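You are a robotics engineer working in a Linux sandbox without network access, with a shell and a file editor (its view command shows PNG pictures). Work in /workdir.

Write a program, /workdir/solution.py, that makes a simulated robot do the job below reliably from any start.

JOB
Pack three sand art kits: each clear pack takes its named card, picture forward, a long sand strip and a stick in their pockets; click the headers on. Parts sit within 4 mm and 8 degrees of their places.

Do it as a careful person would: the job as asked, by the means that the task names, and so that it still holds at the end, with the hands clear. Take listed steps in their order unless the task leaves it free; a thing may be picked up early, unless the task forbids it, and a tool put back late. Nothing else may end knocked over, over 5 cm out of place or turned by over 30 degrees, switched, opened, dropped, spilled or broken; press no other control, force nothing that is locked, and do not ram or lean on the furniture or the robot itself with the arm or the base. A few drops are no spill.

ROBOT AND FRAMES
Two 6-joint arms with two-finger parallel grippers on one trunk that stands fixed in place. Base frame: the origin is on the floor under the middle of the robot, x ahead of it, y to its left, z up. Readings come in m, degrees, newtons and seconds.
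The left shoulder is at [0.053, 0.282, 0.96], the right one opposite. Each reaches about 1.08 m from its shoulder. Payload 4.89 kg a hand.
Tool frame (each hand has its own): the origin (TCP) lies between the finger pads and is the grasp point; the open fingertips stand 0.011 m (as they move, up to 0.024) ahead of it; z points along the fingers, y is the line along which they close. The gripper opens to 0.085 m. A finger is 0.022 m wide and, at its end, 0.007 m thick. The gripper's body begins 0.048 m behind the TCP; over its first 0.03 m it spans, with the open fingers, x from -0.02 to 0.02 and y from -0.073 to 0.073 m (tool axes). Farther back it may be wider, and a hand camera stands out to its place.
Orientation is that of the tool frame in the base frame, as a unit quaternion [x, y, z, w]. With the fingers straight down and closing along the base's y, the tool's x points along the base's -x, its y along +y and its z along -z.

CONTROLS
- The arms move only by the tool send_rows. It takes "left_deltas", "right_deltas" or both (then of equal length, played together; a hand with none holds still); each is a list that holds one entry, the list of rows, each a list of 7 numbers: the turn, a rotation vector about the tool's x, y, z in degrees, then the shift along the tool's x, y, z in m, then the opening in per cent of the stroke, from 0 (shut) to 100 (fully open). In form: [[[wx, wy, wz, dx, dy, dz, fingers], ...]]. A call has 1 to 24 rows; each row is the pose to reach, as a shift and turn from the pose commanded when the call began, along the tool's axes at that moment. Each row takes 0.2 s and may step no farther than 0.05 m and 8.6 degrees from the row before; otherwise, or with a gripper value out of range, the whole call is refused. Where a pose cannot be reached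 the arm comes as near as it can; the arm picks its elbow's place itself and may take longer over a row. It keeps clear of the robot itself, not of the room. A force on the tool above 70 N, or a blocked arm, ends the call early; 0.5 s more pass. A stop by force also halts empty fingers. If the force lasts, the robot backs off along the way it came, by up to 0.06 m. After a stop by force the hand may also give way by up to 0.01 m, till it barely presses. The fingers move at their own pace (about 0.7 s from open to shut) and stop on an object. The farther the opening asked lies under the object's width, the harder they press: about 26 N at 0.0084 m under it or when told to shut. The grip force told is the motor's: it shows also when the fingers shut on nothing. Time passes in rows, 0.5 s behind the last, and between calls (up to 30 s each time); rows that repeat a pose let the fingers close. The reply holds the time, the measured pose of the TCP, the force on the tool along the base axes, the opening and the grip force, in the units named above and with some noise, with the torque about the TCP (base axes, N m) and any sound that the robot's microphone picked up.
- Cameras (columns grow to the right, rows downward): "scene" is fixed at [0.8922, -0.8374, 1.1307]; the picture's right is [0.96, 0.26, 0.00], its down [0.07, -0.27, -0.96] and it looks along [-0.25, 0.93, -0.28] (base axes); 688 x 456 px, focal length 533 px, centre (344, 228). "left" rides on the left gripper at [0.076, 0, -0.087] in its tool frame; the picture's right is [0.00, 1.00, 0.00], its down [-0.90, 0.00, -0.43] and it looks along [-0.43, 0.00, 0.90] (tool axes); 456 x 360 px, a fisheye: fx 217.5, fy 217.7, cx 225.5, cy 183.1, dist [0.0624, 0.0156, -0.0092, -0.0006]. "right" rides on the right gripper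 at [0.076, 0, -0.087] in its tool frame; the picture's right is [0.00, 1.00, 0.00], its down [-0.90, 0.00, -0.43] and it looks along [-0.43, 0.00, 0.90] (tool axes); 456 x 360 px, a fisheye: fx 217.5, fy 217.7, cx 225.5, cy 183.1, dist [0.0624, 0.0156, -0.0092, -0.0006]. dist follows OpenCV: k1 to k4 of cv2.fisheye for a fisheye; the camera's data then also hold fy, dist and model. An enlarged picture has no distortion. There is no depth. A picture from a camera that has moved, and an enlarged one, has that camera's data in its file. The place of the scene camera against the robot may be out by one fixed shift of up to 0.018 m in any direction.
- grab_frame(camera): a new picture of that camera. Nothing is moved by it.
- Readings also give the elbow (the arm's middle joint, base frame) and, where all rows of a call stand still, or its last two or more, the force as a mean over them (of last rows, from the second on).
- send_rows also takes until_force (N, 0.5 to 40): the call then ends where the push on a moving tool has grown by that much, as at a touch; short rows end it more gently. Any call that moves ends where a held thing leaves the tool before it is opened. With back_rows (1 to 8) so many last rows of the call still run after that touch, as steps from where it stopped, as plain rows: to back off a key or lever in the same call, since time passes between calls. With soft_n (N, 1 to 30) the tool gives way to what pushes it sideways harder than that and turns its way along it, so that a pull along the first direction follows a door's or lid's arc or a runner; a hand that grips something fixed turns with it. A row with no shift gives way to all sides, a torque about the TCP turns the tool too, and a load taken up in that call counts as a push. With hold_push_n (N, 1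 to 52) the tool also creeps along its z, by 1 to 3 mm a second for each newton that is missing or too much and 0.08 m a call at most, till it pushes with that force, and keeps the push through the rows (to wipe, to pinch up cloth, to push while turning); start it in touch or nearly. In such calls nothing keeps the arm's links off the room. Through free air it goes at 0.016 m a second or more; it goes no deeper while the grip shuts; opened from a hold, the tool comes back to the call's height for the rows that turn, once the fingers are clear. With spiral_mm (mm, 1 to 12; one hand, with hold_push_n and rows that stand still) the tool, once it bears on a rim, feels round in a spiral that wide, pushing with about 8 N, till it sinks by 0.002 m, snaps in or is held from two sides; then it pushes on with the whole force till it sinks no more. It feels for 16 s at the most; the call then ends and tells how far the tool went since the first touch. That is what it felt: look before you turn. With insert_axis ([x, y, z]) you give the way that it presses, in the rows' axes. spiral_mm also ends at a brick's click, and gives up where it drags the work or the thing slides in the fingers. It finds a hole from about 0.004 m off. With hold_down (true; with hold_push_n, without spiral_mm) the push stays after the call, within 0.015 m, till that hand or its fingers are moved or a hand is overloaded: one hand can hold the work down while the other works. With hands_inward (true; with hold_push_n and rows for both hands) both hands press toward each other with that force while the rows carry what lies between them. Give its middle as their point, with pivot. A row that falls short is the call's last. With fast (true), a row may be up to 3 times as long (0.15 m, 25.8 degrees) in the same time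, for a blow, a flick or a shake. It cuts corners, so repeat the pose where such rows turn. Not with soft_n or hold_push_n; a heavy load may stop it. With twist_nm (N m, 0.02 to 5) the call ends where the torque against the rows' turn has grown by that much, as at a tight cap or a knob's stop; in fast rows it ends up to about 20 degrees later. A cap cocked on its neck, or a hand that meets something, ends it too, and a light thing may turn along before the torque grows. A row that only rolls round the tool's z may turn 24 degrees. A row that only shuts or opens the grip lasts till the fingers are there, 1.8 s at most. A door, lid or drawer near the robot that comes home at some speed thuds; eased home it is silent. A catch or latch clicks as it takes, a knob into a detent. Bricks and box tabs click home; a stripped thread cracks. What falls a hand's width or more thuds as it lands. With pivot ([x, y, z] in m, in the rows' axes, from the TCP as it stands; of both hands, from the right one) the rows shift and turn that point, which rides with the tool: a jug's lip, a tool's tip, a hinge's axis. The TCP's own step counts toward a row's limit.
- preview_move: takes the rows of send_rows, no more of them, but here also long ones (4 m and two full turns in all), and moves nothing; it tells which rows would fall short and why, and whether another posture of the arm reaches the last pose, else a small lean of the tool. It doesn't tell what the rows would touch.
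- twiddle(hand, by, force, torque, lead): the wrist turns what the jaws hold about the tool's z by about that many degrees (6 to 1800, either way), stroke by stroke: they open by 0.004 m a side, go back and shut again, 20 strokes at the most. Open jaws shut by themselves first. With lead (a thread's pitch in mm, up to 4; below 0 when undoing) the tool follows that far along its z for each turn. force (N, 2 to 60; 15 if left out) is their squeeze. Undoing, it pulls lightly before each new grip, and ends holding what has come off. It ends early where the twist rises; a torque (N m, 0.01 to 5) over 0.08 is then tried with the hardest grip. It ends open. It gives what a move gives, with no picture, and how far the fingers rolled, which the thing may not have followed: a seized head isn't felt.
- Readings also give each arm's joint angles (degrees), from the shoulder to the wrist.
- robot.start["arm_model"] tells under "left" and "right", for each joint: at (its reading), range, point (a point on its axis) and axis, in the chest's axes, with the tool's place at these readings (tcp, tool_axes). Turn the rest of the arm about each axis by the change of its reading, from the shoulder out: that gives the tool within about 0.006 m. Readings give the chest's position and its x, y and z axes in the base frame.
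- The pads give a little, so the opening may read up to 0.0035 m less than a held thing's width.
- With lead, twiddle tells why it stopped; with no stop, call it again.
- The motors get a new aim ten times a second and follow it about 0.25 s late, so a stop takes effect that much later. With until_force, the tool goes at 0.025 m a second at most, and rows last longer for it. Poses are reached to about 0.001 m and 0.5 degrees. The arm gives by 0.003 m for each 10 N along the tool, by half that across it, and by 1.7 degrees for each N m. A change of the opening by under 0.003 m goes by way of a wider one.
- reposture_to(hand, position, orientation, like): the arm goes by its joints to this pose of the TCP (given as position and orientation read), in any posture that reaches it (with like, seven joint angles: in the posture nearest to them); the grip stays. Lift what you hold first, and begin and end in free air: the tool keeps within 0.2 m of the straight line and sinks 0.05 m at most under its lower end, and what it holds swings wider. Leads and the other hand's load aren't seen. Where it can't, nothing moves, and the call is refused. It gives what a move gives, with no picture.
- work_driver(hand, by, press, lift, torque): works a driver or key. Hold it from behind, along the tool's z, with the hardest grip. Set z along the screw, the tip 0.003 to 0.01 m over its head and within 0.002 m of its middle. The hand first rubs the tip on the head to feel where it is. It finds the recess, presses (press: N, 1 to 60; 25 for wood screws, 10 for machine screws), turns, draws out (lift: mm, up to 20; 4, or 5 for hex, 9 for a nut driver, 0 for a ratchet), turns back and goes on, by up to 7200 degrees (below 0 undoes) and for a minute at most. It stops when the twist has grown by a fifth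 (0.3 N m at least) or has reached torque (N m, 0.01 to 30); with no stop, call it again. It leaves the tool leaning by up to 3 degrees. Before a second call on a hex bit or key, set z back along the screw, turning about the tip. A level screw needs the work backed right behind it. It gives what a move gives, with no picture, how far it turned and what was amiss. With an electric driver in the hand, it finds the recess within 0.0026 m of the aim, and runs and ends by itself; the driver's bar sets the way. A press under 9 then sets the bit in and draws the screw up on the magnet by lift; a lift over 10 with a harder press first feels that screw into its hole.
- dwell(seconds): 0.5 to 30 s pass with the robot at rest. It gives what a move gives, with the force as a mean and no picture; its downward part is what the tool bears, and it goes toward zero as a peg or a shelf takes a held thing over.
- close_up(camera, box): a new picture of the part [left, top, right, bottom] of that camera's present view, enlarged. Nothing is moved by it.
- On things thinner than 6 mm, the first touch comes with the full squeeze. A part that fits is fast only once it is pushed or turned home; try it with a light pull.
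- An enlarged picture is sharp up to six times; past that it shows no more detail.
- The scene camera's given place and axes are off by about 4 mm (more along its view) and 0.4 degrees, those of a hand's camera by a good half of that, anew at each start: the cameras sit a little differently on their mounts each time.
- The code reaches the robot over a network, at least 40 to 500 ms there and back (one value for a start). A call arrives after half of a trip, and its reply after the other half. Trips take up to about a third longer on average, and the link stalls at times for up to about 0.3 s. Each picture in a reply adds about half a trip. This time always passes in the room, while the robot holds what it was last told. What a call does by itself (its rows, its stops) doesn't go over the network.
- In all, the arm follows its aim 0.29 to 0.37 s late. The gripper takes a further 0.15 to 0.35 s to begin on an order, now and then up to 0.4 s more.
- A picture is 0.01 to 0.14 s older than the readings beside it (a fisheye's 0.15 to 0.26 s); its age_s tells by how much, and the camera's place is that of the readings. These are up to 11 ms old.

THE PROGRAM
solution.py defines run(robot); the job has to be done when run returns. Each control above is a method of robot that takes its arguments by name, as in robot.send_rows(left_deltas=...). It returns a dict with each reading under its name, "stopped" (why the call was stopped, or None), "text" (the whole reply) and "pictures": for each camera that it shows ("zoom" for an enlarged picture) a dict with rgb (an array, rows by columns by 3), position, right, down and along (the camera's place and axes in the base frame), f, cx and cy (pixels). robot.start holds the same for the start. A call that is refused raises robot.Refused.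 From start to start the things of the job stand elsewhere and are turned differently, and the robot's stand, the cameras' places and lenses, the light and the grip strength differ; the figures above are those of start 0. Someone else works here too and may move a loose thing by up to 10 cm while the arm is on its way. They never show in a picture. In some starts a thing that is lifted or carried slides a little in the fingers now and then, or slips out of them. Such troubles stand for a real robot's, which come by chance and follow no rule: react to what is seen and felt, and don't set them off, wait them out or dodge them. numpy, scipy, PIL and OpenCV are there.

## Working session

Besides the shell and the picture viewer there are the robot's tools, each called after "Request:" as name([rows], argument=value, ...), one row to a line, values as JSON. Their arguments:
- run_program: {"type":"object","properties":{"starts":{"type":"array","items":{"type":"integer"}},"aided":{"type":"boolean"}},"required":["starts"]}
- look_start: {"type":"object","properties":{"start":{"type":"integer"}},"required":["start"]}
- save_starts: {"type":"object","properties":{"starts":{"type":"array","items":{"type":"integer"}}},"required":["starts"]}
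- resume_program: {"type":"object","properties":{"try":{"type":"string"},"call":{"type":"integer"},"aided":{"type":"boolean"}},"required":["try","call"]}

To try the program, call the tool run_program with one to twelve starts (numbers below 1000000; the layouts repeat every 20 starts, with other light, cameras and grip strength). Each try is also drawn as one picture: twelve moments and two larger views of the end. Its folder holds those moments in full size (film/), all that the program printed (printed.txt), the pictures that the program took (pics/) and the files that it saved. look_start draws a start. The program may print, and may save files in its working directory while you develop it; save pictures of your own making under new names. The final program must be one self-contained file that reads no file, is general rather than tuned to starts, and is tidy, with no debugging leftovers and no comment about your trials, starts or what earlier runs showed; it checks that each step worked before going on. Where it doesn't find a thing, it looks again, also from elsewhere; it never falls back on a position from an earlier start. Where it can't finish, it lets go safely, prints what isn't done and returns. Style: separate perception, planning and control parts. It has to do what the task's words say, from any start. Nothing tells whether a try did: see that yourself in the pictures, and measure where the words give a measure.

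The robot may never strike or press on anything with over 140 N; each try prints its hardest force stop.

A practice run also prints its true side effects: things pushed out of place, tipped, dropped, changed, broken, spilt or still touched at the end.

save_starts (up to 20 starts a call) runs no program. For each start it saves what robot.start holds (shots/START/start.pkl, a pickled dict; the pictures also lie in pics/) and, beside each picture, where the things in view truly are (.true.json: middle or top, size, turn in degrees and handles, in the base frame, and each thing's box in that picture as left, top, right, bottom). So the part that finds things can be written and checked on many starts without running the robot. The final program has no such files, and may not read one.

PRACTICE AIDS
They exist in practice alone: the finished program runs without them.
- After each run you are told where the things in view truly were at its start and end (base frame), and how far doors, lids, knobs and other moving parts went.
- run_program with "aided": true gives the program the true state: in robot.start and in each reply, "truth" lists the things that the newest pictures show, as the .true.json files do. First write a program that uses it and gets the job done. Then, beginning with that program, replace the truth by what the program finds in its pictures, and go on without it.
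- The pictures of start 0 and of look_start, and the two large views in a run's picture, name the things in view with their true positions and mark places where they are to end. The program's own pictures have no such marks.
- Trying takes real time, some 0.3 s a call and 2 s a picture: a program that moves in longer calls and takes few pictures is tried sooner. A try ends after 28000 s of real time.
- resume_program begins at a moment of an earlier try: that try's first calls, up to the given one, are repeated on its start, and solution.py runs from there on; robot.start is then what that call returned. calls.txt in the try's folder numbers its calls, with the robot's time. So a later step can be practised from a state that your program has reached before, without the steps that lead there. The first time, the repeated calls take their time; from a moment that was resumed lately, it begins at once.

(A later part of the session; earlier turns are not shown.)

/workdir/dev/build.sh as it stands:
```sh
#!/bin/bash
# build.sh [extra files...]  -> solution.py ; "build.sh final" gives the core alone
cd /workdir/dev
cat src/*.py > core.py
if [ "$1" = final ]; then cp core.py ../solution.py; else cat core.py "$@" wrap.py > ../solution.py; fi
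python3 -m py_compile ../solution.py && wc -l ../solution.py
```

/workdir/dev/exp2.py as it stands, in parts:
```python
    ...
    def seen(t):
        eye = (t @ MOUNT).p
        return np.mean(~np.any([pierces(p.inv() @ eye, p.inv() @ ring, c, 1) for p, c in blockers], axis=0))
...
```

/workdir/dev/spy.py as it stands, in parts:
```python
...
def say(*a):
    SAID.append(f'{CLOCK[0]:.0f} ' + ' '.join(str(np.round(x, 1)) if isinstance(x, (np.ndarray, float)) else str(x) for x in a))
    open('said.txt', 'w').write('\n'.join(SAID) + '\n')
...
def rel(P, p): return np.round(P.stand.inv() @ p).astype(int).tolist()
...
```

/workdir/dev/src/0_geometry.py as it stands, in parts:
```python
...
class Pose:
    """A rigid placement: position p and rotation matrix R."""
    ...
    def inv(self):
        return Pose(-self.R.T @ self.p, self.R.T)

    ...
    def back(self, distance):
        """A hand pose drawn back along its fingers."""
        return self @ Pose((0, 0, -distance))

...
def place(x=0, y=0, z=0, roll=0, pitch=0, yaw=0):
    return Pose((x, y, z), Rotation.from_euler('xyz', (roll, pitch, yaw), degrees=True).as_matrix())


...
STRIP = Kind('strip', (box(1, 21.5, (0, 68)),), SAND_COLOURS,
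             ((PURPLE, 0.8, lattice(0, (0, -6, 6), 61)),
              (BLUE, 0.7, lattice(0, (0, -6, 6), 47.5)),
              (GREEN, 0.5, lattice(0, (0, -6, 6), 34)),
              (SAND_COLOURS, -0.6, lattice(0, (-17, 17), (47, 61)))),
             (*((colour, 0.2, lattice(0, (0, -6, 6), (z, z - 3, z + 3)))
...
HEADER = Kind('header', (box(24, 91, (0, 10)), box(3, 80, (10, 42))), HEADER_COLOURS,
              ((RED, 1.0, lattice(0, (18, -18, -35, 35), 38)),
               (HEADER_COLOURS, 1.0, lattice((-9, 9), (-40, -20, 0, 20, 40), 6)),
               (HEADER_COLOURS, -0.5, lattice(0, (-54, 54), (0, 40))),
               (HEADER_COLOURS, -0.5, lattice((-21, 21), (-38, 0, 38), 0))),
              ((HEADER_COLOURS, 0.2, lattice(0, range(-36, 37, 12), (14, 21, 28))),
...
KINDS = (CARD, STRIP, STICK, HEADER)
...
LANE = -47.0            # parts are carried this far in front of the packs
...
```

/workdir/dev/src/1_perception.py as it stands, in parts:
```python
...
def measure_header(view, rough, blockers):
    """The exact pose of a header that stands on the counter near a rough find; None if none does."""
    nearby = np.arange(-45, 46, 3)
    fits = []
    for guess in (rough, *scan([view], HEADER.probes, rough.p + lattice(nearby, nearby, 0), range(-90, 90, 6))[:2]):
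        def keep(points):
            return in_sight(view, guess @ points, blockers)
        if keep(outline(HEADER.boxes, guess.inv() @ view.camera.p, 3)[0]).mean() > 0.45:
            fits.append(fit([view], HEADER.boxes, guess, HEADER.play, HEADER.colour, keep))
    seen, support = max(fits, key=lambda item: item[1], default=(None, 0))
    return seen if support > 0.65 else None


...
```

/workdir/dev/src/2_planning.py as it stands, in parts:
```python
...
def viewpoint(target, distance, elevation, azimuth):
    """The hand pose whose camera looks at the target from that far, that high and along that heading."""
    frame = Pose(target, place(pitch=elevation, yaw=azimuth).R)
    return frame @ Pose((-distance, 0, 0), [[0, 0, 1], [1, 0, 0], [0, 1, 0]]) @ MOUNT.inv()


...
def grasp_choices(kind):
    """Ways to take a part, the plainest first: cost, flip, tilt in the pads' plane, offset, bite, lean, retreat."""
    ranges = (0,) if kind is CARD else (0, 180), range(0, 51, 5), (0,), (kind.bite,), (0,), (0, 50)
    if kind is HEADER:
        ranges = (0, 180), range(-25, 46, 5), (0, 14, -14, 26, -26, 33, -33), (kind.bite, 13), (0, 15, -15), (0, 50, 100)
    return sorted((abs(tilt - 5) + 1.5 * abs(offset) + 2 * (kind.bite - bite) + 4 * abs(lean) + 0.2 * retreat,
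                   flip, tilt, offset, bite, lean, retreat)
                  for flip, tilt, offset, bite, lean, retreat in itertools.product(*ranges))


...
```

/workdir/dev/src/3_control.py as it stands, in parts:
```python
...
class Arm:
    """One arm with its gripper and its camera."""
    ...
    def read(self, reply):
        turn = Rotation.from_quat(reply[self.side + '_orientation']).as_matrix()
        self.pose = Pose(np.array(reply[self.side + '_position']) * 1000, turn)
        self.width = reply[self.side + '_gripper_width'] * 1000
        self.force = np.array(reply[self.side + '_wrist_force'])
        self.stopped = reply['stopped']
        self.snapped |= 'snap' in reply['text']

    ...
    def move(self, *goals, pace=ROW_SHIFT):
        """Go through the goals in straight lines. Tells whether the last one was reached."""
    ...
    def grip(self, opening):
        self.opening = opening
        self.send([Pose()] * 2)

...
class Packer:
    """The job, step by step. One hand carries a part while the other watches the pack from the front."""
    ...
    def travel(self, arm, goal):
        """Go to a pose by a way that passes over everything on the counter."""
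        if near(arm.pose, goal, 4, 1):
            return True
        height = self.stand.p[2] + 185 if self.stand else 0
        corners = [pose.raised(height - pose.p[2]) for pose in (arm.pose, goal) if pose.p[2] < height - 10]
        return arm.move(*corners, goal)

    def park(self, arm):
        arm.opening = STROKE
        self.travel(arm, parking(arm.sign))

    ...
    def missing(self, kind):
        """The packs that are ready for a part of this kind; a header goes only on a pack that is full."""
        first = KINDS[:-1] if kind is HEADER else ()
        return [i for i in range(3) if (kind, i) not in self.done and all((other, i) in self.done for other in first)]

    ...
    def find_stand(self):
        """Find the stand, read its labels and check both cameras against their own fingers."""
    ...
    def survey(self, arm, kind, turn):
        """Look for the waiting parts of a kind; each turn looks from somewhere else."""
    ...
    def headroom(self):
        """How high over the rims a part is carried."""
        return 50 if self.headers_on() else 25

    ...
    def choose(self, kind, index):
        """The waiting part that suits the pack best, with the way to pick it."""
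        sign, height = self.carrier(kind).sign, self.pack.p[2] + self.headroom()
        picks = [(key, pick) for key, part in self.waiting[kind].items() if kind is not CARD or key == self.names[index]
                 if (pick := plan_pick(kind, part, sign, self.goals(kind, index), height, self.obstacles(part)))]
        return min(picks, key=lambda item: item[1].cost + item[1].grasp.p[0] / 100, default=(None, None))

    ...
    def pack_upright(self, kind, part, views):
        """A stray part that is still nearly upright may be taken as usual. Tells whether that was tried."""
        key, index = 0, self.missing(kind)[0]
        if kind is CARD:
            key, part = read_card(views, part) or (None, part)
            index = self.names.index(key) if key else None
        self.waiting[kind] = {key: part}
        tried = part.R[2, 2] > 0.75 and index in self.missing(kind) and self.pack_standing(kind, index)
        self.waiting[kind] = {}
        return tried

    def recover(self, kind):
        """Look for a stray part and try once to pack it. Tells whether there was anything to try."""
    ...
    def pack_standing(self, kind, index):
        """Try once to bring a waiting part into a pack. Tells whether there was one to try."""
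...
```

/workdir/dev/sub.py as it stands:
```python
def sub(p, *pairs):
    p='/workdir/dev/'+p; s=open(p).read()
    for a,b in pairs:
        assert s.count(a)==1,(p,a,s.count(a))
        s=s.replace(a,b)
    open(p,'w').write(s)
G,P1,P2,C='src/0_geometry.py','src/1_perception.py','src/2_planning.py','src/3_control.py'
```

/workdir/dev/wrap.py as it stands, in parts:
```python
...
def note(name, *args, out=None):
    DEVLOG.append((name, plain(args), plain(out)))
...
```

```bash
cd /workdir/dev; cat exp8.py; echo ------; cat wrap.py; echo ------; cat spy.py; echo -----; cat rep.sh; cat sub.py; cat tp.py
```

```text
import random
def lay(P, kind, arm, spot):
    P.waiting[kind] = P.survey(arm, kind, 0)
    key, planned = P.choose(kind, 0)
    pick = P.fetch(arm, kind, key, planned)
    arm.move(pick.way[0], pace=10); arm.move(pick.way[1])
    goal = P.stand @ place(*spot, -27 + 3, pitch=25) @ pick.hold
    arm.move(goal.raised(170)); arm.move(goal.raised(20)); arm.press((0, 0, -24), 2, 2); arm.grip(40); arm.move(arm.pose.back(60)); arm.move(arm.pose.raised(80))
def where(P, kind, arm, at):
    P.travel(arm, viewpoint((*at[:2], 760), 300, 70, 0))
    T = [t for t in arm.robot.grab_frame(camera=arm.side).get('truth', []) if kind.name in t['name'] and t['tilt'] > 80 and t['centre'][2] > 0.7]
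    return T and place(*np.array(T[0]['centre']) * 1000, pitch=90, yaw=T[0]['yaw'] - 90) @ Pose(-kind.middle)
def trial(P, kind, arm, part, tilt, push, opening):
    picks = [p for p in plan_pinches(kind, part, arm.sign, 900, P.obstacles()) if abs(np.degrees(np.arccos(min(1, -p.grasp.R[2, 2]))) - tilt) < 2]
    if not picks: return 'noplan'
    pick = min(picks, key=lambda p: p.cost); arm.opening = pick.opening
    arm.move(pick.hover.raised(30), pick.hover); arm.settle(pick.hover, Pose())
    arm.press(pick.grasp.back(-7).p - arm.pose.p, force=5, pace=1.5)
    rows = [[0, 0, 0, 0, 0, 0, 100 * o / STROKE] for o in [arm.opening] * 6 + [opening] * 4]
    r = arm.robot.send_rows(**{arm.side + '_deltas': [rows]}, hold_push_n=push); arm.read(r); arm.opening = opening
    low = arm.pose; txt = f"dz{(pick.grasp.inv() @ low.p)[2]:.1f} w{arm.width:.1f} m{(low.R.T @ r[arm.side + '_moment'])[0]:.2f} "
    if False:
        txt += 'MISS'
    else:
        t0 = CLOCK[0]; up = low.raised(45); arm.move(low.back(30), pace=6); ok = arm.holds(pick.width); txt += f'{arm.width:.1f} '
        for k in range(3):
            if ok: arm.move(up @ place(0, 0, 0, 12, 10, 15), up @ place(0, 0, 0, -12, -10, -15), up.raised(20), up); ok = arm.holds(pick.width)
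            if ok: arm.read(arm.robot.dwell(seconds=4))
        T = [t for t in arm.robot.grab_frame(camera=arm.side).get('truth', []) if kind.name in t['name'] and np.linalg.norm(np.array(t['centre']) * 1000 - arm.pose.p) < 70]
        ok = ok and bool(T) and T[0]['centre'][2] > 0.78; txt += f"[{T and round(T[0]['tilt'])}] " 
        txt += 'ok' if ok else f'LOST {CLOCK[0] - t0:.0f}s {str(arm.stopped)[:12]} {arm.wait():.1f} {arm.wait():.1f}'
        if ok: arm.move(low.raised(4), pace=10)
    arm.grip(pick.opening); arm.move(arm.pose.back(40))
    return txt
def run(robot):
    P = Packer(robot); P.find_stand()
    for kind, arm, spot, sets in ((CARD, P.left, (75, 130), [(20, 12, 73), (20, 12, 74), (30, 12, 73)]),
                                  (STICK, P.right, (-20, -330), [(20, 12, 0), (20, 12, 1.0), (30, 12, 0), (20, 22, 0), (20, 5, 0), (10, 12, 0)])):
        P.waiting[HEADER] = {}
        if kind is STICK: spot = (70, -110)
        lay(P, kind, arm, spot); at = P.stand @ (spot[0] + 50, spot[1], 0)
        for s in sets * 2:
            part = where(P, kind, arm, at)
            if not part: print(kind.name, 'gone'); break
            at = part @ kind.middle
            say('T', kind.name, s, trial(P, kind, arm, part, *s), rel(P, at))
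        P.park(arm)
------


# ---------------------------------------------------------------- development wrapper
import pickle, time, traceback
DEVLOG = []
def plain(o, seen={}):
    if isinstance(o, View):
        if not hasattr(o, '_png'):
            o._png = cv2.imencode('.png', o.picture['rgb'])[1].tobytes()
        pic = {k: v for k, v in o.picture.items() if k != 'rgb'}
        ok = o.picture['rgb'].reshape(-1, 3).astype(float).sum(0)
        return {'_': 'View', 'png': o._png, 'pic': pic, 'tool': plain(o.tool), 'camera': plain(o.camera), 'balance': o.rgb.reshape(-1, 3).astype(float).sum(0) / ok}
    if isinstance(o, Pose): return {'_': 'Pose', 'p': o.p, 'R': o.R}
    if type(o).__name__ == 'Kind': return {'_': 'Kind', 'name': o.name}
    if isinstance(o, tuple) and hasattr(o, '_fields'): return tuple(plain(x) for x in o)
    if isinstance(o, (list, tuple)): return type(o)(plain(x) for x in o)
    if isinstance(o, dict): return {k: plain(v) for k, v in o.items()}
    if hasattr(o, '__dataclass_fields__'): return {'_': 'data', 'cls': type(o).__name__, 'f': {k: plain(getattr(o, k)) for k in o.__dataclass_fields__}}
    if callable(o): return None
    return o
def note(name, *args, out=None):
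    DEVLOG.append((name, plain(args), plain(out)))
def _spy(name):
    f = globals()[name]
    def g(*a, **k):
        args = plain(a)
        out = f(*a, **k)
        DEVLOG.append((name, args, plain(out)))
        return out
    globals()[name] = g
for _n in SPY:
    if _n in globals(): _spy(_n)
_run = run
def run(robot):
    try:
        _run(robot)
    except Exception:
        print(traceback.format_exc()[-1500:])
    finally:
        pickle.dump(DEVLOG, open('log.pkl', 'wb'))
------
SPY = ['camera_mount', 'spot_stand', 'measure_stand', 'spot_parts', 'measure_parts', 'measure_header', 'measure_pack', 'measure_across', 'measure_rim', 'measure_along', 'name_prints', 'is_in_place', 'spot_fallen', 'measure_fallen', 'read_card']
SAID = []
CLOCK = [0, 0]
def say(*a):
    SAID.append(f'{CLOCK[0]:.0f} ' + ' '.join(str(np.round(x, 1)) if isinstance(x, (np.ndarray, float)) else str(x) for x in a))
    open('said.txt', 'w').write('\n'.join(SAID) + '\n')
def after(cls, name):
    def deco(hook):
        f = getattr(cls, name)
        def g(self, *a, **k):
            out = f(self, *a, **k)
            hook(self, out, *a, **k)
            return out
        setattr(cls, name, g)
    return deco
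@after(Arm, 'read')
def _(self, out, reply):
    CLOCK[0] = reply['clock']
    extra = [l for l in reply['text'].split('\n') if l.strip() and not l.startswith(('left_', 'right_', 'left joints', 'right joints', 'chest', 'clock'))]
    if extra and reply['clock']: say('    !', self.side, self.pose.p, self.width, ' | '.join(extra)[:130])
@after(Arm, 'move')
def _(self, ok, *g, **k):
    if not ok: say('    short', self.side, self.pose.coords(), g[-1].coords())
@after(Arm, 'grip')
def _(self, out, o):
    if o == 0: say('  grip', self.width, self.force)
@after(Packer, 'choose')
def _(self, out, kind, index):
    if out[1]: say('choose', kind.name, index, round(out[1].cost), np.round(self.waiting[kind][out[0]].coords()).astype(int).tolist())
@after(Packer, 'survey')
def _(self, out, arm, kind, turn):
    say('survey', kind.name, turn, {k: np.round(v.coords()[[0, 1, 5]]).tolist() for k, v in out.items()})
@after(Packer, 'line_up')
def _(self, held, arm, kind, index, old, nudge):
    say('  lined', nudge, held and (pocket_pose(self.pack, kind, index, 0).inv() @ arm.pose @ held).coords(), 'slid', held and (old.inv() @ held).coords(), 'pack', (self.stand.inv() @ self.pack).coords()[[0, 5]])
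@after(Packer, 'sink')
def _(self, out, arm, held, depth, force, pace):
    say('  sink', float(depth), float(self.depth(arm, held)), arm.force, 'x', (self.pack.inv() @ arm.pose @ held).p[0])
@after(Packer, 'fetch')
def _(self, out, *a):
    if not out: say('  FETCH FAILED')
@after(Packer, 'put_back')
def _(self, out, *a):
    say('  PUT BACK')
@after(Arm, 'holds')
def _(self, out, width):
    if not out: say('  NOT HELD', self.side, width, self.pose.p, self.width)
@after(Packer, 'make_sure')
def _(self, out, arm, kind, index, let_go=True):
    say('  sure' if out else '  NOT SURE', kind.name, index)
@after(Packer, 'push_home')
def _(self, out, *a):
    say('  PUSHED HOME')
def rel(P, p): return np.round(P.stand.inv() @ p).astype(int).tolist()
@after(Packer, 'look_for_strays')
def _(self, out, kind, spot, reach, doubt):
    say('  strays', kind.name, rel(self, spot), reach, len(out[0]), [rel(self, r @ kind.middle) for r in out[1]])
@after(Packer, 'search')
def _(self, out, kind):
    out = out and out[0]
    say('SEARCH', kind.name, out and rel(self, out @ kind.middle), out and Rotation.from_matrix(out.R).as_euler('ZYZ', degrees=True))
@after(Packer, 'choose_pinch')
def _(self, out, kind, part):
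    arm, pick = out
    say('PINCH PLAN', arm and arm.side, pick and round(pick.cost), pick and pick.width, pick and pick.grasp.coords())
@after(Arm, 'take')
def _(self, out, pick, **k):
    say('  take', self.side, out, 'off', pick.grasp.inv() @ self.pose.p, self.width, self.force)
@after(Packer, 'identify')
def _(self, out, arm, pinch):
    say('IDENTIFY', out and out[0])
@after(Packer, 'hand_over')
def _(self, out, giver, kind, index, pinch):
    say('HAND OVER', bool(out))
@after(Packer, 'after_drop')
def _(self, out, arm, kind, index, pick):
    say('AFTER DROP', kind.name, index, rel(self, self.lost_at[kind]))
@after(Arm, 'wipe')
def _(self, out, shift):
    say('WIPE', self.side, shift, self.pose.p, self.force, 'lean', round(np.degrees(np.arccos(min(1, -self.pose.R[2, 2])))))
@after(Packer, 'slide')
def _(self, out, *a):
    if not out: say('NO SLIDE')
_init = Arm.__init__
def _with_lens(self, robot, side):
    if side not in robot.start['pictures']:
        robot.start['pictures'][side] = robot.grab_frame(camera=side)['pictures'][side]
    _init(self, robot, side)
Arm.__init__ = _with_lens
-----
#!/bin/bash
cd /workdir/runs
for d in $1*; do echo "== $d lined $(grep -c lined $d/said.txt) sure $(grep -c ' sure' $d/said.txt) snaps $(grep -c 'heard: snap' $d/said.txt) surveys $(grep -c survey $d/said.txt) $(cat $d/printed.txt)"
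grep -E "NOT |FAILED|PUT BACK|PUSHED|short|!|lined.*None" $d/said.txt | grep -v "heard: snap" | sed -E 's/ +/ /g; s/; the commanded.*//; s/the force on the tool changed by as much as was asked/touch/' | cut -c1-150
grep lined $d/said.txt | python3 -c "
import sys,re
for l in sys.stdin:
    m=re.findall(r'\[([^\]]*)\]',l)
    if len(m)==3:
        a,b=[[float(x) for x in t.split()] for t in m[:2]]
        if abs(a[0])>1.2 or abs(a[1])>1 or abs(a[2]-3)>2 or max(map(abs,b[:3]))>4.5 or max(map(abs,b[3:]))>2: print(' '.join(l.split())[:130])"
done
def sub(p, *pairs):
    p='/workdir/dev/'+p; s=open(p).read()
    for a,b in pairs:
        assert s.count(a)==1,(p,a,s.count(a))
        s=s.replace(a,b)
    open(p,'w').write(s)
G,P1,P2,C='src/0_geometry.py','src/1_perception.py','src/2_planning.py','src/3_control.py'
exec(open('/workdir/dev/lab.py').read())
import time
class A:
    def __init__(s,sign): s.sign=sign
def packer(st,kind,index,sticks=True):
    pk=Packer.__new__(Packer); pk.stand=st; pk.pack=st@PACK_IN_STAND; pk.left,pk.right=A(1),A(-1)
    pk.block=st@place(6,-210,-23); pk.rails=[st@place(x,y,-22) for x,y in ((3,305),(59,227),(-53,383))]
    pk.waiting={k:{} for k in KINDS}; pk.pinched=[]; pk.names=['fish','car','deer']
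    pk.done={(k,i) for k in KINDS[:KINDS.index(kind)] for i in range(3)}|{(kind,i) for i in range(3) if i!=index}
    if not sticks: pk.done|={(STICK,i) for i in range(3)}
    return pk
if __name__=='__main__':
  for n,name,p,R,sp,sR in pickle.load(open(f'/workdir/dev/poses_{sys.argv[1]}.pkl','rb')):
    kind=globals()[name.upper()]; part=Pose(p,R); pk=packer(Pose(sp,sR),kind,2,kind is not STRIP); t=time.time()
    direct=None
    if kind in (STRIP,HEADER) and part.R[2,2]>0.75:
        pk.waiting[kind]={0:part}; direct=pk.choose(kind,2)[1]; pk.waiting[kind]={}
    arm,pick=pk.choose_pinch(kind,part); txt=''
    if not pick and not direct:
        for sign in (1,-1):
            s=plan_slide(kind,part,sign,pk.stand,pk.meeting_place()[2],pk.obstacles(),0.5)
            txt+=' | '+(f'{s[0]:.0f} {s[2][:2].round()} lean {np.degrees(np.arccos(-s[1].grasp.R[2,2])):.0f} head {heading(s[1].grasp):.0f}' if s else 'none')
    if txt or name=="card": print(n,name,(pk.stand.inv()@part@kind.middle).round().astype(int).tolist(),Rotation.from_matrix(R).as_euler('ZYZ',degrees=True).round().astype(int).tolist(),'direct' if direct else '',(arm.sign,round(pick.cost)) if pick else '',txt,round(time.time()-t,1))
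```

```bash
cd /workdir/dev; cat drops_early.py; echo -----; cat lab.py; ls /workdir; ls /workdir/tries 2>/dev/null | tail -3
```

```text
# practice harness: the fingers open once for each part somewhere on its way
import random
_send = Arm.send
def send(self, steps, openings=None, **options):
    at = getattr(self, 'drop_at', None)
    if at is None or at >= len(steps):
        if at is not None: self.drop_at -= len(steps)
        return _send(self, steps, openings, **options)
    self.drop_at = None
    say('INJECTED DROP at', (self.pose @ steps[at]).p)
    steps = (steps + steps[-1:] * 3)[:min(at + 4, 24)]
    _send(self, steps, [self.drop_open if k >= at else 0 for k in range(len(steps))], **options)
    self.grip(0); self.stopped = 'drop'
Arm.send = send
_deliver = Packer.deliver
def deliver(self, arm, kind, index, pick, way):
    way = list(way)
    if way[0][1] == 10 and not self.astray:
        goal = waiting_pose(self.pack, kind, index) @ pick.hold
        n0 = len(glide(arm.pose, pick.way[0], 10, 7)) + 2
        n1 = len(glide(pick.way[0], pick.way[1], 40, 7)) + 2
        legs = [w for w, _ in way[1:]] + [goal]
        n2 = sum(len(glide(a, b, 40, 7)) + 2 for a, b in zip(legs, legs[1:]))
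        arm.drop_at, arm.drop_open = self.rnd.randrange(1, n0 + n1 - 1), kind.thickness + 10
        self.astray = True
    try:
        return _deliver(self, arm, kind, index, pick, way)
    finally:
        arm.drop_at = None
Packer.deliver = deliver
IGNORE = []
def tell_truth(P, kind):
    at = P.lost_at.get(kind, P.stand.p)
    arm = P.left if at[1] > 0 else P.right
    P.park(P.other(arm)); arm.opening = STROKE
    P.travel(arm, viewpoint((min(at[0], 800), at[1], 760), 420, 72, 0))
    r = arm.robot.grab_frame(camera=arm.side)
    T = [t for t in r.get('truth', []) if kind.name in t['name'] and all(np.linalg.norm(np.array(t['centre']) * 1000 - p) > 8 for p in IGNORE)
         and not (abs(rel(P, np.array(t['centre']) * 1000)[0] + 1) < 8 and abs(rel(P, np.array(t['centre']) * 1000)[1]) < 140 and (t['tilt'] < 5 or t['tilt'] > 175))]
    say('  TRUTH', [(t['name'], rel(P, np.array(t['centre']) * 1000), t['yaw'], t['tilt']) for t in T])
    note('drop', kind, r.get('truth'), arm.view(r['pictures'][arm.side]))
    return [np.array(t['centre']) * 1000 for t in T]
_spots = search_spots
def search_spots(stand, origin): return _spots(stand, origin)[:8]
_fallen = spot_fallen
def spot_fallen(views, kind, *a):
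    return [r for r in _fallen(views, kind, *a) if all(np.linalg.norm(r @ kind.middle - p) > 22 for p in IGNORE)]
_around = Packer.around_stray
def around_stray(self, kind):
    return _around(self, kind) + [(Pose(p - (0, 0, 59), self.stand.R), CARD.boxes[0]) for p in IGNORE if kind is CARD and p[2] > 815]
Packer.around_stray = around_stray
def run(robot):
    t0 = time.time()
    P = Packer(robot); P.find_stand()
    P.rnd = random.Random(int(abs(robot.start['left_wrist_force'][0] * 1e4) + P.stand.p[0] * 1000 + robot.start['left_position'][0] * 1e4))
    note('stand', P.stand, P.pack)
    for kind in KINDS:
        lost = []
        for index in (0, 1, 2):
            if (kind, index) in P.done or time.time() - t0 > 3600: continue
            P.astray = False; P.vain[kind] = 0
            for turn in (0, 1):
                if not P.choose(kind, index)[1]: P.waiting[kind] = P.survey(P.carrier(kind), kind, turn)
            key, _ = P.choose(kind, index)
            IGNORE[:] = lost + [p @ kind.middle for k, p in P.waiting[kind].items() if k != key]
            before = len(P.missing(kind))
            P.pack_part(kind, index, 0) if False else P.pack_standing(kind, index)
            if len(P.missing(kind)) == before:
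                T = tell_truth(P, kind)
                if not T or T[0][2] > 700:
                    P.waiting[kind] = {k: p for k, p in P.survey(P.carrier(kind), kind, 0).items() if all(np.linalg.norm(p @ kind.middle - q) > 22 for q in IGNORE)}
                    if P.waiting[kind]: say('RESULT', kind.name, 'standing'); P.pack_standing(kind, index)
                    P.waiting[kind] = {}
                    for _ in range(6):
                        if len(P.missing(kind)) < before or not P.recover(kind) and P.vain[kind] != 1: break
                    say('RESULT', kind.name, 'recovered' if len(P.missing(kind)) < before else 'LOST', 'wall', round(time.time() - t0))
                if len(P.missing(kind)) == before:
                    lost += tell_truth(P, kind); P.done.add((kind, index))
    P.park(P.left); P.park(P.right)
-----
import pickle, glob, json, sys, os
exec(''.join(open(f).read() for f in sorted(glob.glob('/workdir/dev/src/*.py'))))
np.set_printoptions(precision=2, suppress=True, linewidth=170)
def unplain(o):
    if isinstance(o, dict) and o.get('_') == 'View':
        pic = dict(o['pic'], rgb=cv2.imdecode(np.frombuffer(o['png'], np.uint8), 1))
        tool = unplain(o['tool'])
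        return View(pic, tool, tool.inv() @ unplain(o['camera']), o['balance'])
    if isinstance(o, dict) and o.get('_') == 'Pose': return Pose(o['p'], o['R'])
    if isinstance(o, dict) and o.get('_') == 'Kind': return globals()[o['name'].upper()]
    if isinstance(o, dict) and o.get('_') == 'data': return globals()[o['cls']](**unplain(o['f']))
    if isinstance(o, (list, tuple)): return type(o)(unplain(x) for x in o)
    if isinstance(o, dict): return {k: unplain(v) for k, v in o.items()}
    return o
def runs(*pats):
    out = []
    for p in pats: out += sorted(glob.glob(f'/workdir/runs/{p}*/log.pkl'))
    return [os.path.dirname(f) for f in out]
def startno(d): return int(d.split('start')[-1])
def load(d, *names):
    return [(n, unplain(a), unplain(o)) for n, a, o in pickle.load(open(d + '/log.pkl', 'rb')) if not names or n in names]
def truth(n):
    T = {}
    for c in ['scene', 'left', 'right']:
        for t in json.load(open(f'/workdir/shots/{n % 20}/pics/000_{c}.true.json'))['things']: T[(t['name'], tuple(t['centre']))] = t
    return list(T.values())
def img(v): return np.ascontiguousarray(np.clip(v.rgb, 0, 255).astype(np.uint8)[:, :, ::-1])
def dots(im, v, P, col=(0, 0, 255), r=0):
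    for q in v.project(np.atleast_2d(P)):
        if abs(q).max() < 5000: cv2.circle(im, (int(round(q[0])), int(round(q[1]))), r, col, -1)
    return im
def show(ims, cols=4, scale=1.0, rot=True, tags=None, out='/workdir/dev/m.png'):
    ims = [img(i) if isinstance(i, View) else i for i in ims]
    ims = [np.ascontiguousarray(i[::-1, ::-1]) if rot else i for i in ims]
    ims = [cv2.resize(i, None, fx=scale, fy=scale, interpolation=cv2.INTER_AREA if scale < 1 else cv2.INTER_CUBIC) for i in ims]
    ims = [cv2.cvtColor(i, cv2.COLOR_GRAY2BGR) if i.ndim == 2 else i for i in ims]
    h = max(i.shape[0] for i in ims); w = max(i.shape[1] for i in ims)
    M = np.zeros((-(-len(ims) // cols) * h, cols * w, 3), np.uint8)
    for k, im in enumerate(ims):
        if tags: cv2.putText(im, str(tags[k]), (3, 13), 0, 0.45, (255, 0, 255), 1)
        y, x = k // cols * h, k % cols * w
        M[y:y + im.shape[0], x:x + im.shape[1]] = im
    cv2.imwrite(out, M)
__pycache__
dev
layouts.txt
pics
runs
shots
solution.py
start0
```

```bash
cd /workdir/dev; cat > /tmp/e.py <<'EOF'
exec(open('sub.py').read())
sub(P1,("""    seen, support = max(fits, key=lambda item: item[1], default=(None, 0))
    return seen if support > 0.65 else None
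""","""    seen, support = max(fits, key=lambda item: item[1], default=(None, 0))
    return seen @ place(yaw=180 * (seen.R[:, 1] @ rough.R[:, 1] < 0)) if support > 0.65 else None
"""))
sub(P2,("""(kind.bite, 13), (0, 15, -15), (0, 50, 100)""","""(kind.bite, 13), (0, 15, -15, 22, -22, 28, -28), (0, 50, 100)"""))
sub(C,("""        self.waiting[kind] = {key: part}
        tried = part.R[2, 2] > 0.75 and index in self.missing(kind) and self.pack_standing(kind, index)
        self.waiting[kind] = {}
""","""        self.waiting[kind] = {key: part}
        tried = part.R[2, 2] > 0.75 and index in self.missing(kind) and self.pack_standing(kind, index)
        if tried and self.waiting[kind]:        # the close look has put its pose right
            self.pack_standing(kind, index)
        self.waiting[kind] = {}
"""))
EOF
python3 /tmp/e.py
cat > drops_hdr.py <<'EOF'
# practice harness: every header is let go once on the lane in front of the packs
import random
src = None
_send = Arm.send
def send(self, steps, openings=None, **options):
    at = getattr(self, 'drop_at', None)
    if at is None or at >= len(steps):
        if at is not None: self.drop_at -= len(steps)
        return _send(self, steps, openings, **options)
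    self.drop_at = None
    say('INJECTED DROP at', (self.pose @ steps[at]).p)
    steps = (steps + steps[-1:] * 3)[:min(at + 4, 24)]
    _send(self, steps, [self.drop_open if k >= at else 0 for k in range(len(steps))], **options)
    self.grip(0); self.stopped = 'drop'
Arm.send = send
_deliver = Packer.deliver
def deliver(self, arm, kind, index, pick, way):
    way = list(way)
    if way[0][1] == 10 and not self.astray:
        self.astray = True
        arm.move(way[0][0], pace=10); arm.move(way[1][0]); arm.move(way[2][0])
        x, y = self.rnd.uniform(-54, -41.5), self.rnd.uniform(-120, 120)
        goal = self.stand @ place(x, y, -26.5, yaw=self.rnd.uniform(-1, 1) * min(8, -41 - x)) @ pick.hold
        lean = goal @ pick.hold.inv()
        if self.rnd.random() < 0.6:
            goal = Pose(self.pack.p, self.stand.R) @ Pose((LANE, y, self.headroom())) @ pick.hold
            arm.move(goal); arm.grip(13); arm.grip(0)
            say('INJECTED DROP at', rel(self, goal @ pick.hold.inv().p))
            self.lost_at[kind] = arm.pose.p; self.waiting[kind] = {}
            return
        lean = self.stand @ place(x - 3, y, -27 + 14, pitch=-24) @ pick.hold
        arm.move(Pose((*(lean.p[:2] - (20, 0)), arm.pose.p[2]), lean.R)); arm.move(lean, pace=15); arm.grip(16); arm.move(arm.pose.back(50)); arm.grip(0)
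        say('INJECTED LAY at', x, y)
        self.lost_at[kind] = lean.p; self.waiting[kind] = {}
        return
    return _deliver(self, arm, kind, index, pick, way)
Packer.deliver = deliver
def tell_truth(P, kind):
    at = P.lost_at.get(kind, P.stand.p)
    arm = P.right
    P.travel(arm, viewpoint((P.stand.p[0] - 50, at[1], 760), 400, 65, 0))
    r = arm.robot.grab_frame(camera=arm.side)
    T = [t for t in r.get('truth', []) if kind.name in t['name'] and abs(rel(P, np.array(t['centre']) * 1000)[1]) < 200 and rel(P, np.array(t['centre']) * 1000)[2] < 100 and rel(P, np.array(t['centre']) * 1000)[0] < 30]
    say('  TRUTH', [(rel(P, np.array(t['centre']) * 1000), t['yaw'], t['tilt']) for t in T])
def run(robot):
    t0 = time.time()
    P = Packer(robot); P.find_stand()
    P.rnd = random.Random(int(abs(robot.start['left_wrist_force'][0] * 1e4) + P.stand.p[0] * 1000 + robot.start['left_position'][0] * 1e4))
    note('stand', P.stand, P.pack)
    P.survey(P.right, STRIP, 0)
    P.done |= {(k, i) for k in KINDS[:-1] for i in range(3)}
    kind = HEADER
    for index in (0, 1, 2):
        if (kind, index) in P.done or time.time() - t0 > 1500: continue
        P.astray = False; P.vain[kind] = 0
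        for turn in (0, 1):
            if not P.choose(kind, index)[1]: P.waiting[kind] = P.survey(P.right, kind, turn)
        before = len(P.missing(kind))
        P.pack_standing(kind, index)
        if not P.astray: P.pack_standing(kind, index)
        tell_truth(P, kind)
        others = [p.p for p in P.survey(P.right, kind, 0).values() if not (rel(P, p.p)[0] < 0 and abs(rel(P, p.p)[1]) < 190)]
        global IGNORE
        IGNORE = others
        for _ in range(6):
            if len(P.missing(kind)) < before or not P.recover(kind) and P.vain[kind] != 1: break
        say('RESULT', kind.name, 'recovered' if len(P.missing(kind)) < before else 'LOST', 'wall', round(time.time() - t0))
        if len(P.missing(kind)) == before:
            tell_truth(P, kind); break
    P.park(P.left); P.park(P.right)
IGNORE = []
_spots = search_spots
def search_spots(stand, origin): return _spots(stand, origin)[:4]
_fallen = spot_fallen
def spot_fallen(views, kind, *a):
    return [r for r in _fallen(views, kind, *a) if all(np.linalg.norm((r @ kind.middle - p)[:2]) > 22 for p in IGNORE)]
EOF
./build.sh spy.py drops_hdr.py
```

```text
1999 ../solution.py
```

Request:
run_program(starts=[501,502,504,508], aided=true)

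```text
start 501: the program ran to its end; ended at 668 s after 286 calls; force stops 0; side effects: none; picture: runs/041_start501/film.png
truly, at the start (base frame, m): fish card middle [0.709, 0.42, 0.824], turned -90.0 degrees; car card middle [0.765, 0.342, 0.824], turned -90.0 degrees; deer card middle [0.653, 0.498, 0.824], turned -90.0 degrees; long sand strip middle [0.652, -0.095, 0.798], turned -90.0 degrees; long bamboo stick middle [0.654, -0.139, 0.809], turned -90.0 degrees; long sand strip middle [0.712, -0.095, 0.798], turned -90.0 degrees; long bamboo stick middle [0.714, -0.139, 0.809], turned -90.0 degrees; long sand strip middle [0.772, -0.095, 0.798], turned -90.0 degrees; long bamboo stick middle [0.774, -0.139, 0.809], turned -90.0 degrees; red header middle [0.709, -0.244, 0.781], turned -24.0 degrees; red header middle [0.803, -0.346, 0.781], turned -48.0 degrees; red header middle [0.833, -0.208, 0.781], turned 83.0 degrees; clear triple pack middle [0.706, 0.115, 0.829], turned -90.0 degrees; small usb plug middle [0.796, 0.077, 0.763], turned -30.0 degrees
truly, at the end (base frame, m): fish card middle [0.709, 0.42, 0.824], turned -90.0 degrees; car card middle [0.765, 0.342, 0.824], turned -90.0 degrees; deer card middle [0.653, 0.498, 0.824], turned -90.0 degrees; long sand strip middle [0.652, -0.095, 0.798], turned -90.0 degrees; long bamboo stick middle [0.654, -0.139, 0.809], turned -90.0 degrees; long sand strip middle [0.712, -0.095, 0.798], turned -90.0 degrees; long bamboo stick middle [0.714, -0.139, 0.809], turned -90.0 degrees; long sand strip middle [0.772, -0.095, 0.798], turned -90.0 degrees; long bamboo stick middle [0.774, -0.139, 0.809], turned -90.0 degrees; red header middle [0.703, 0.211, 0.905], turned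 90.0 degrees; red header middle [0.703, 0.114, 0.905], turned -90.0 degrees; red header middle [0.703, 0.017, 0.905], turned -89.0 degrees; clear triple pack middle [0.706, 0.114, 0.829], turned -90.0 degrees

start 502: the program ran to its end; ended at 427 s after 203 calls; force stops 0; side effects: none; picture: runs/041_start502/film.png
truly, at the start (base frame, m): fish card middle [0.709, 0.32, 0.824], turned -90.0 degrees; car card middle [0.765, 0.242, 0.824], turned -90.0 degrees; deer card middle [0.653, 0.398, 0.824], turned -90.0 degrees; long sand strip middle [0.652, -0.195, 0.798], turned -90.0 degrees; long bamboo stick middle [0.654, -0.239, 0.809], turned -90.0 degrees; long sand strip middle [0.712, -0.195, 0.798], turned -90.0 degrees; long bamboo stick middle [0.714, -0.239, 0.809], turned -90.0 degrees; long sand strip middle [0.772, -0.195, 0.798], turned -90.0 degrees; long bamboo stick middle [0.774, -0.239, 0.809], turned -90.0 degrees; red header middle [0.617, -0.085, 0.781], turned -85.0 degrees; red header middle [0.73, -0.403, 0.781], turned -127.0 degrees; red header middle [0.831, -0.314, 0.781], turned -94.0 degrees; clear triple pack middle [0.706, 0.015, 0.829], turned -90.0 degrees
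truly, at the end (base frame, m): fish card middle [0.709, 0.32, 0.824], turned -90.0 degrees; car card middle [0.765, 0.242, 0.824], turned -90.0 degrees; deer card middle [0.653, 0.398, 0.824], turned -90.0 degrees; long sand strip middle [0.652, -0.195, 0.798], turned -90.0 degrees; long bamboo stick middle [0.654, -0.239, 0.809], turned -90.0 degrees; long sand strip middle [0.712, -0.195, 0.798], turned -90.0 degrees; long bamboo stick middle [0.714, -0.239, 0.809], turned -90.0 degrees; long sand strip middle [0.772, -0.195, 0.798], turned -90.0 degrees; long bamboo stick middle [0.774, -0.239, 0.809], turned -90.0 degrees; red header middle [0.704, 0.112, 0.905], turned 90.0 degrees; red header middle [0.704, 0.015, 0.905], turned -90.0 degrees; red header middle [0.704, -0.082, 0.905], turned -90.0 degrees; bottle middle [0.72, 0.611, 0.778], turned 180.0 degrees

start 504: the program ran to its end; ended at 490 s after 245 calls; force stops 0; side effects: none; picture: runs/041_start504/film.png
truly, at the start (base frame, m): fish card middle [0.809, 0.32, 0.824], turned -90.0 degrees; car card middle [0.865, 0.242, 0.824], turned -90.0 degrees; deer card middle [0.753, 0.398, 0.824], turned -90.0 degrees; long sand strip middle [0.752, -0.195, 0.798], turned -90.0 degrees; long bamboo stick middle [0.754, -0.239, 0.809], turned -90.0 degrees; long sand strip middle [0.812, -0.195, 0.798], turned -90.0 degrees; long bamboo stick middle [0.814, -0.239, 0.809], turned -90.0 degrees; long sand strip middle [0.872, -0.195, 0.798], turned -90.0 degrees; long bamboo stick middle [0.874, -0.239, 0.809], turned -90.0 degrees; red header middle [0.851, -0.415, 0.781], turned 3.0 degrees; red header middle [0.943, -0.106, 0.781], turned -18.0 degrees; red header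 middle [0.873, -0.298, 0.781], turned -137.0 degrees; clear triple pack middle [0.806, 0.015, 0.829], turned -90.0 degrees
truly, at the end (base frame, m): fish card middle [0.809, 0.32, 0.824], turned -90.0 degrees; car card middle [0.865, 0.242, 0.824], turned -90.0 degrees; deer card middle [0.753, 0.398, 0.824], turned -90.0 degrees; long sand strip middle [0.752, -0.195, 0.798], turned -90.0 degrees; long bamboo stick middle [0.754, -0.239, 0.809], turned -90.0 degrees; long sand strip middle [0.812, -0.195, 0.798], turned -90.0 degrees; long bamboo stick middle [0.814, -0.239, 0.809], turned -90.0 degrees; long sand strip middle [0.872, -0.195, 0.798], turned -90.0 degrees; long bamboo stick middle [0.874, -0.239, 0.809], turned -90.0 degrees; red header middle [0.801, 0.112, 0.905], turned -90.0 degrees; red header middle [0.801, -0.082, 0.905], turned -90.0 degrees; red header middle [0.801, 0.015, 0.905], turned -90.0 degrees

start 508: the program ran to its end; ended at 636 s after 273 calls; force stops 0; side effects: none; picture: runs/041_start508/film.png
truly, at the start (base frame, m): fish card middle [0.759, 0.32, 0.824], turned -90.0 degrees; car card middle [0.815, 0.242, 0.824], turned -90.0 degrees; deer card middle [0.703, 0.398, 0.824], turned -90.0 degrees; long sand strip middle [0.702, -0.195, 0.798], turned -90.0 degrees; long bamboo stick middle [0.704, -0.239, 0.809], turned -90.0 degrees; long sand strip middle [0.762, -0.195, 0.798], turned -90.0 degrees; long bamboo stick middle [0.764, -0.239, 0.809], turned -90.0 degrees; long sand strip middle [0.822, -0.195, 0.798], turned -90.0 degrees; long bamboo stick middle [0.824, -0.239, 0.809], turned -90.0 degrees; red header middle [0.726, -0.321, 0.781], turned 11.0 degrees; red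 header middle [0.728, -0.449, 0.781], turned 137.0 degrees; red header middle [0.883, -0.391, 0.781], turned -119.0 degrees; clear triple pack middle [0.756, 0.015, 0.829], turned -90.0 degrees
truly, at the end (base frame, m): fish card middle [0.759, 0.32, 0.824], turned -90.0 degrees; car card middle [0.815, 0.242, 0.824], turned -90.0 degrees; deer card middle [0.703, 0.398, 0.824], turned -90.0 degrees; long sand strip middle [0.702, -0.195, 0.798], turned -90.0 degrees; long bamboo stick middle [0.704, -0.24, 0.809], turned -90.0 degrees; long sand strip middle [0.762, -0.195, 0.798], turned -90.0 degrees; long bamboo stick middle [0.764, -0.239, 0.809], turned -90.0 degrees; long sand strip middle [0.822, -0.195, 0.798], turned -90.0 degrees; long bamboo stick middle [0.824, -0.239, 0.809], turned -90.0 degrees; red header middle [0.754, 0.112, 0.905], turned -90.0 degrees; red header middle [0.705, -0.082, 0.781], turned 92.0 degrees; red header middle [0.883, -0.391, 0.781], turned -119.0 degrees; bottle middle [0.77, 0.611, 0.778], turned 180.0 degrees
```

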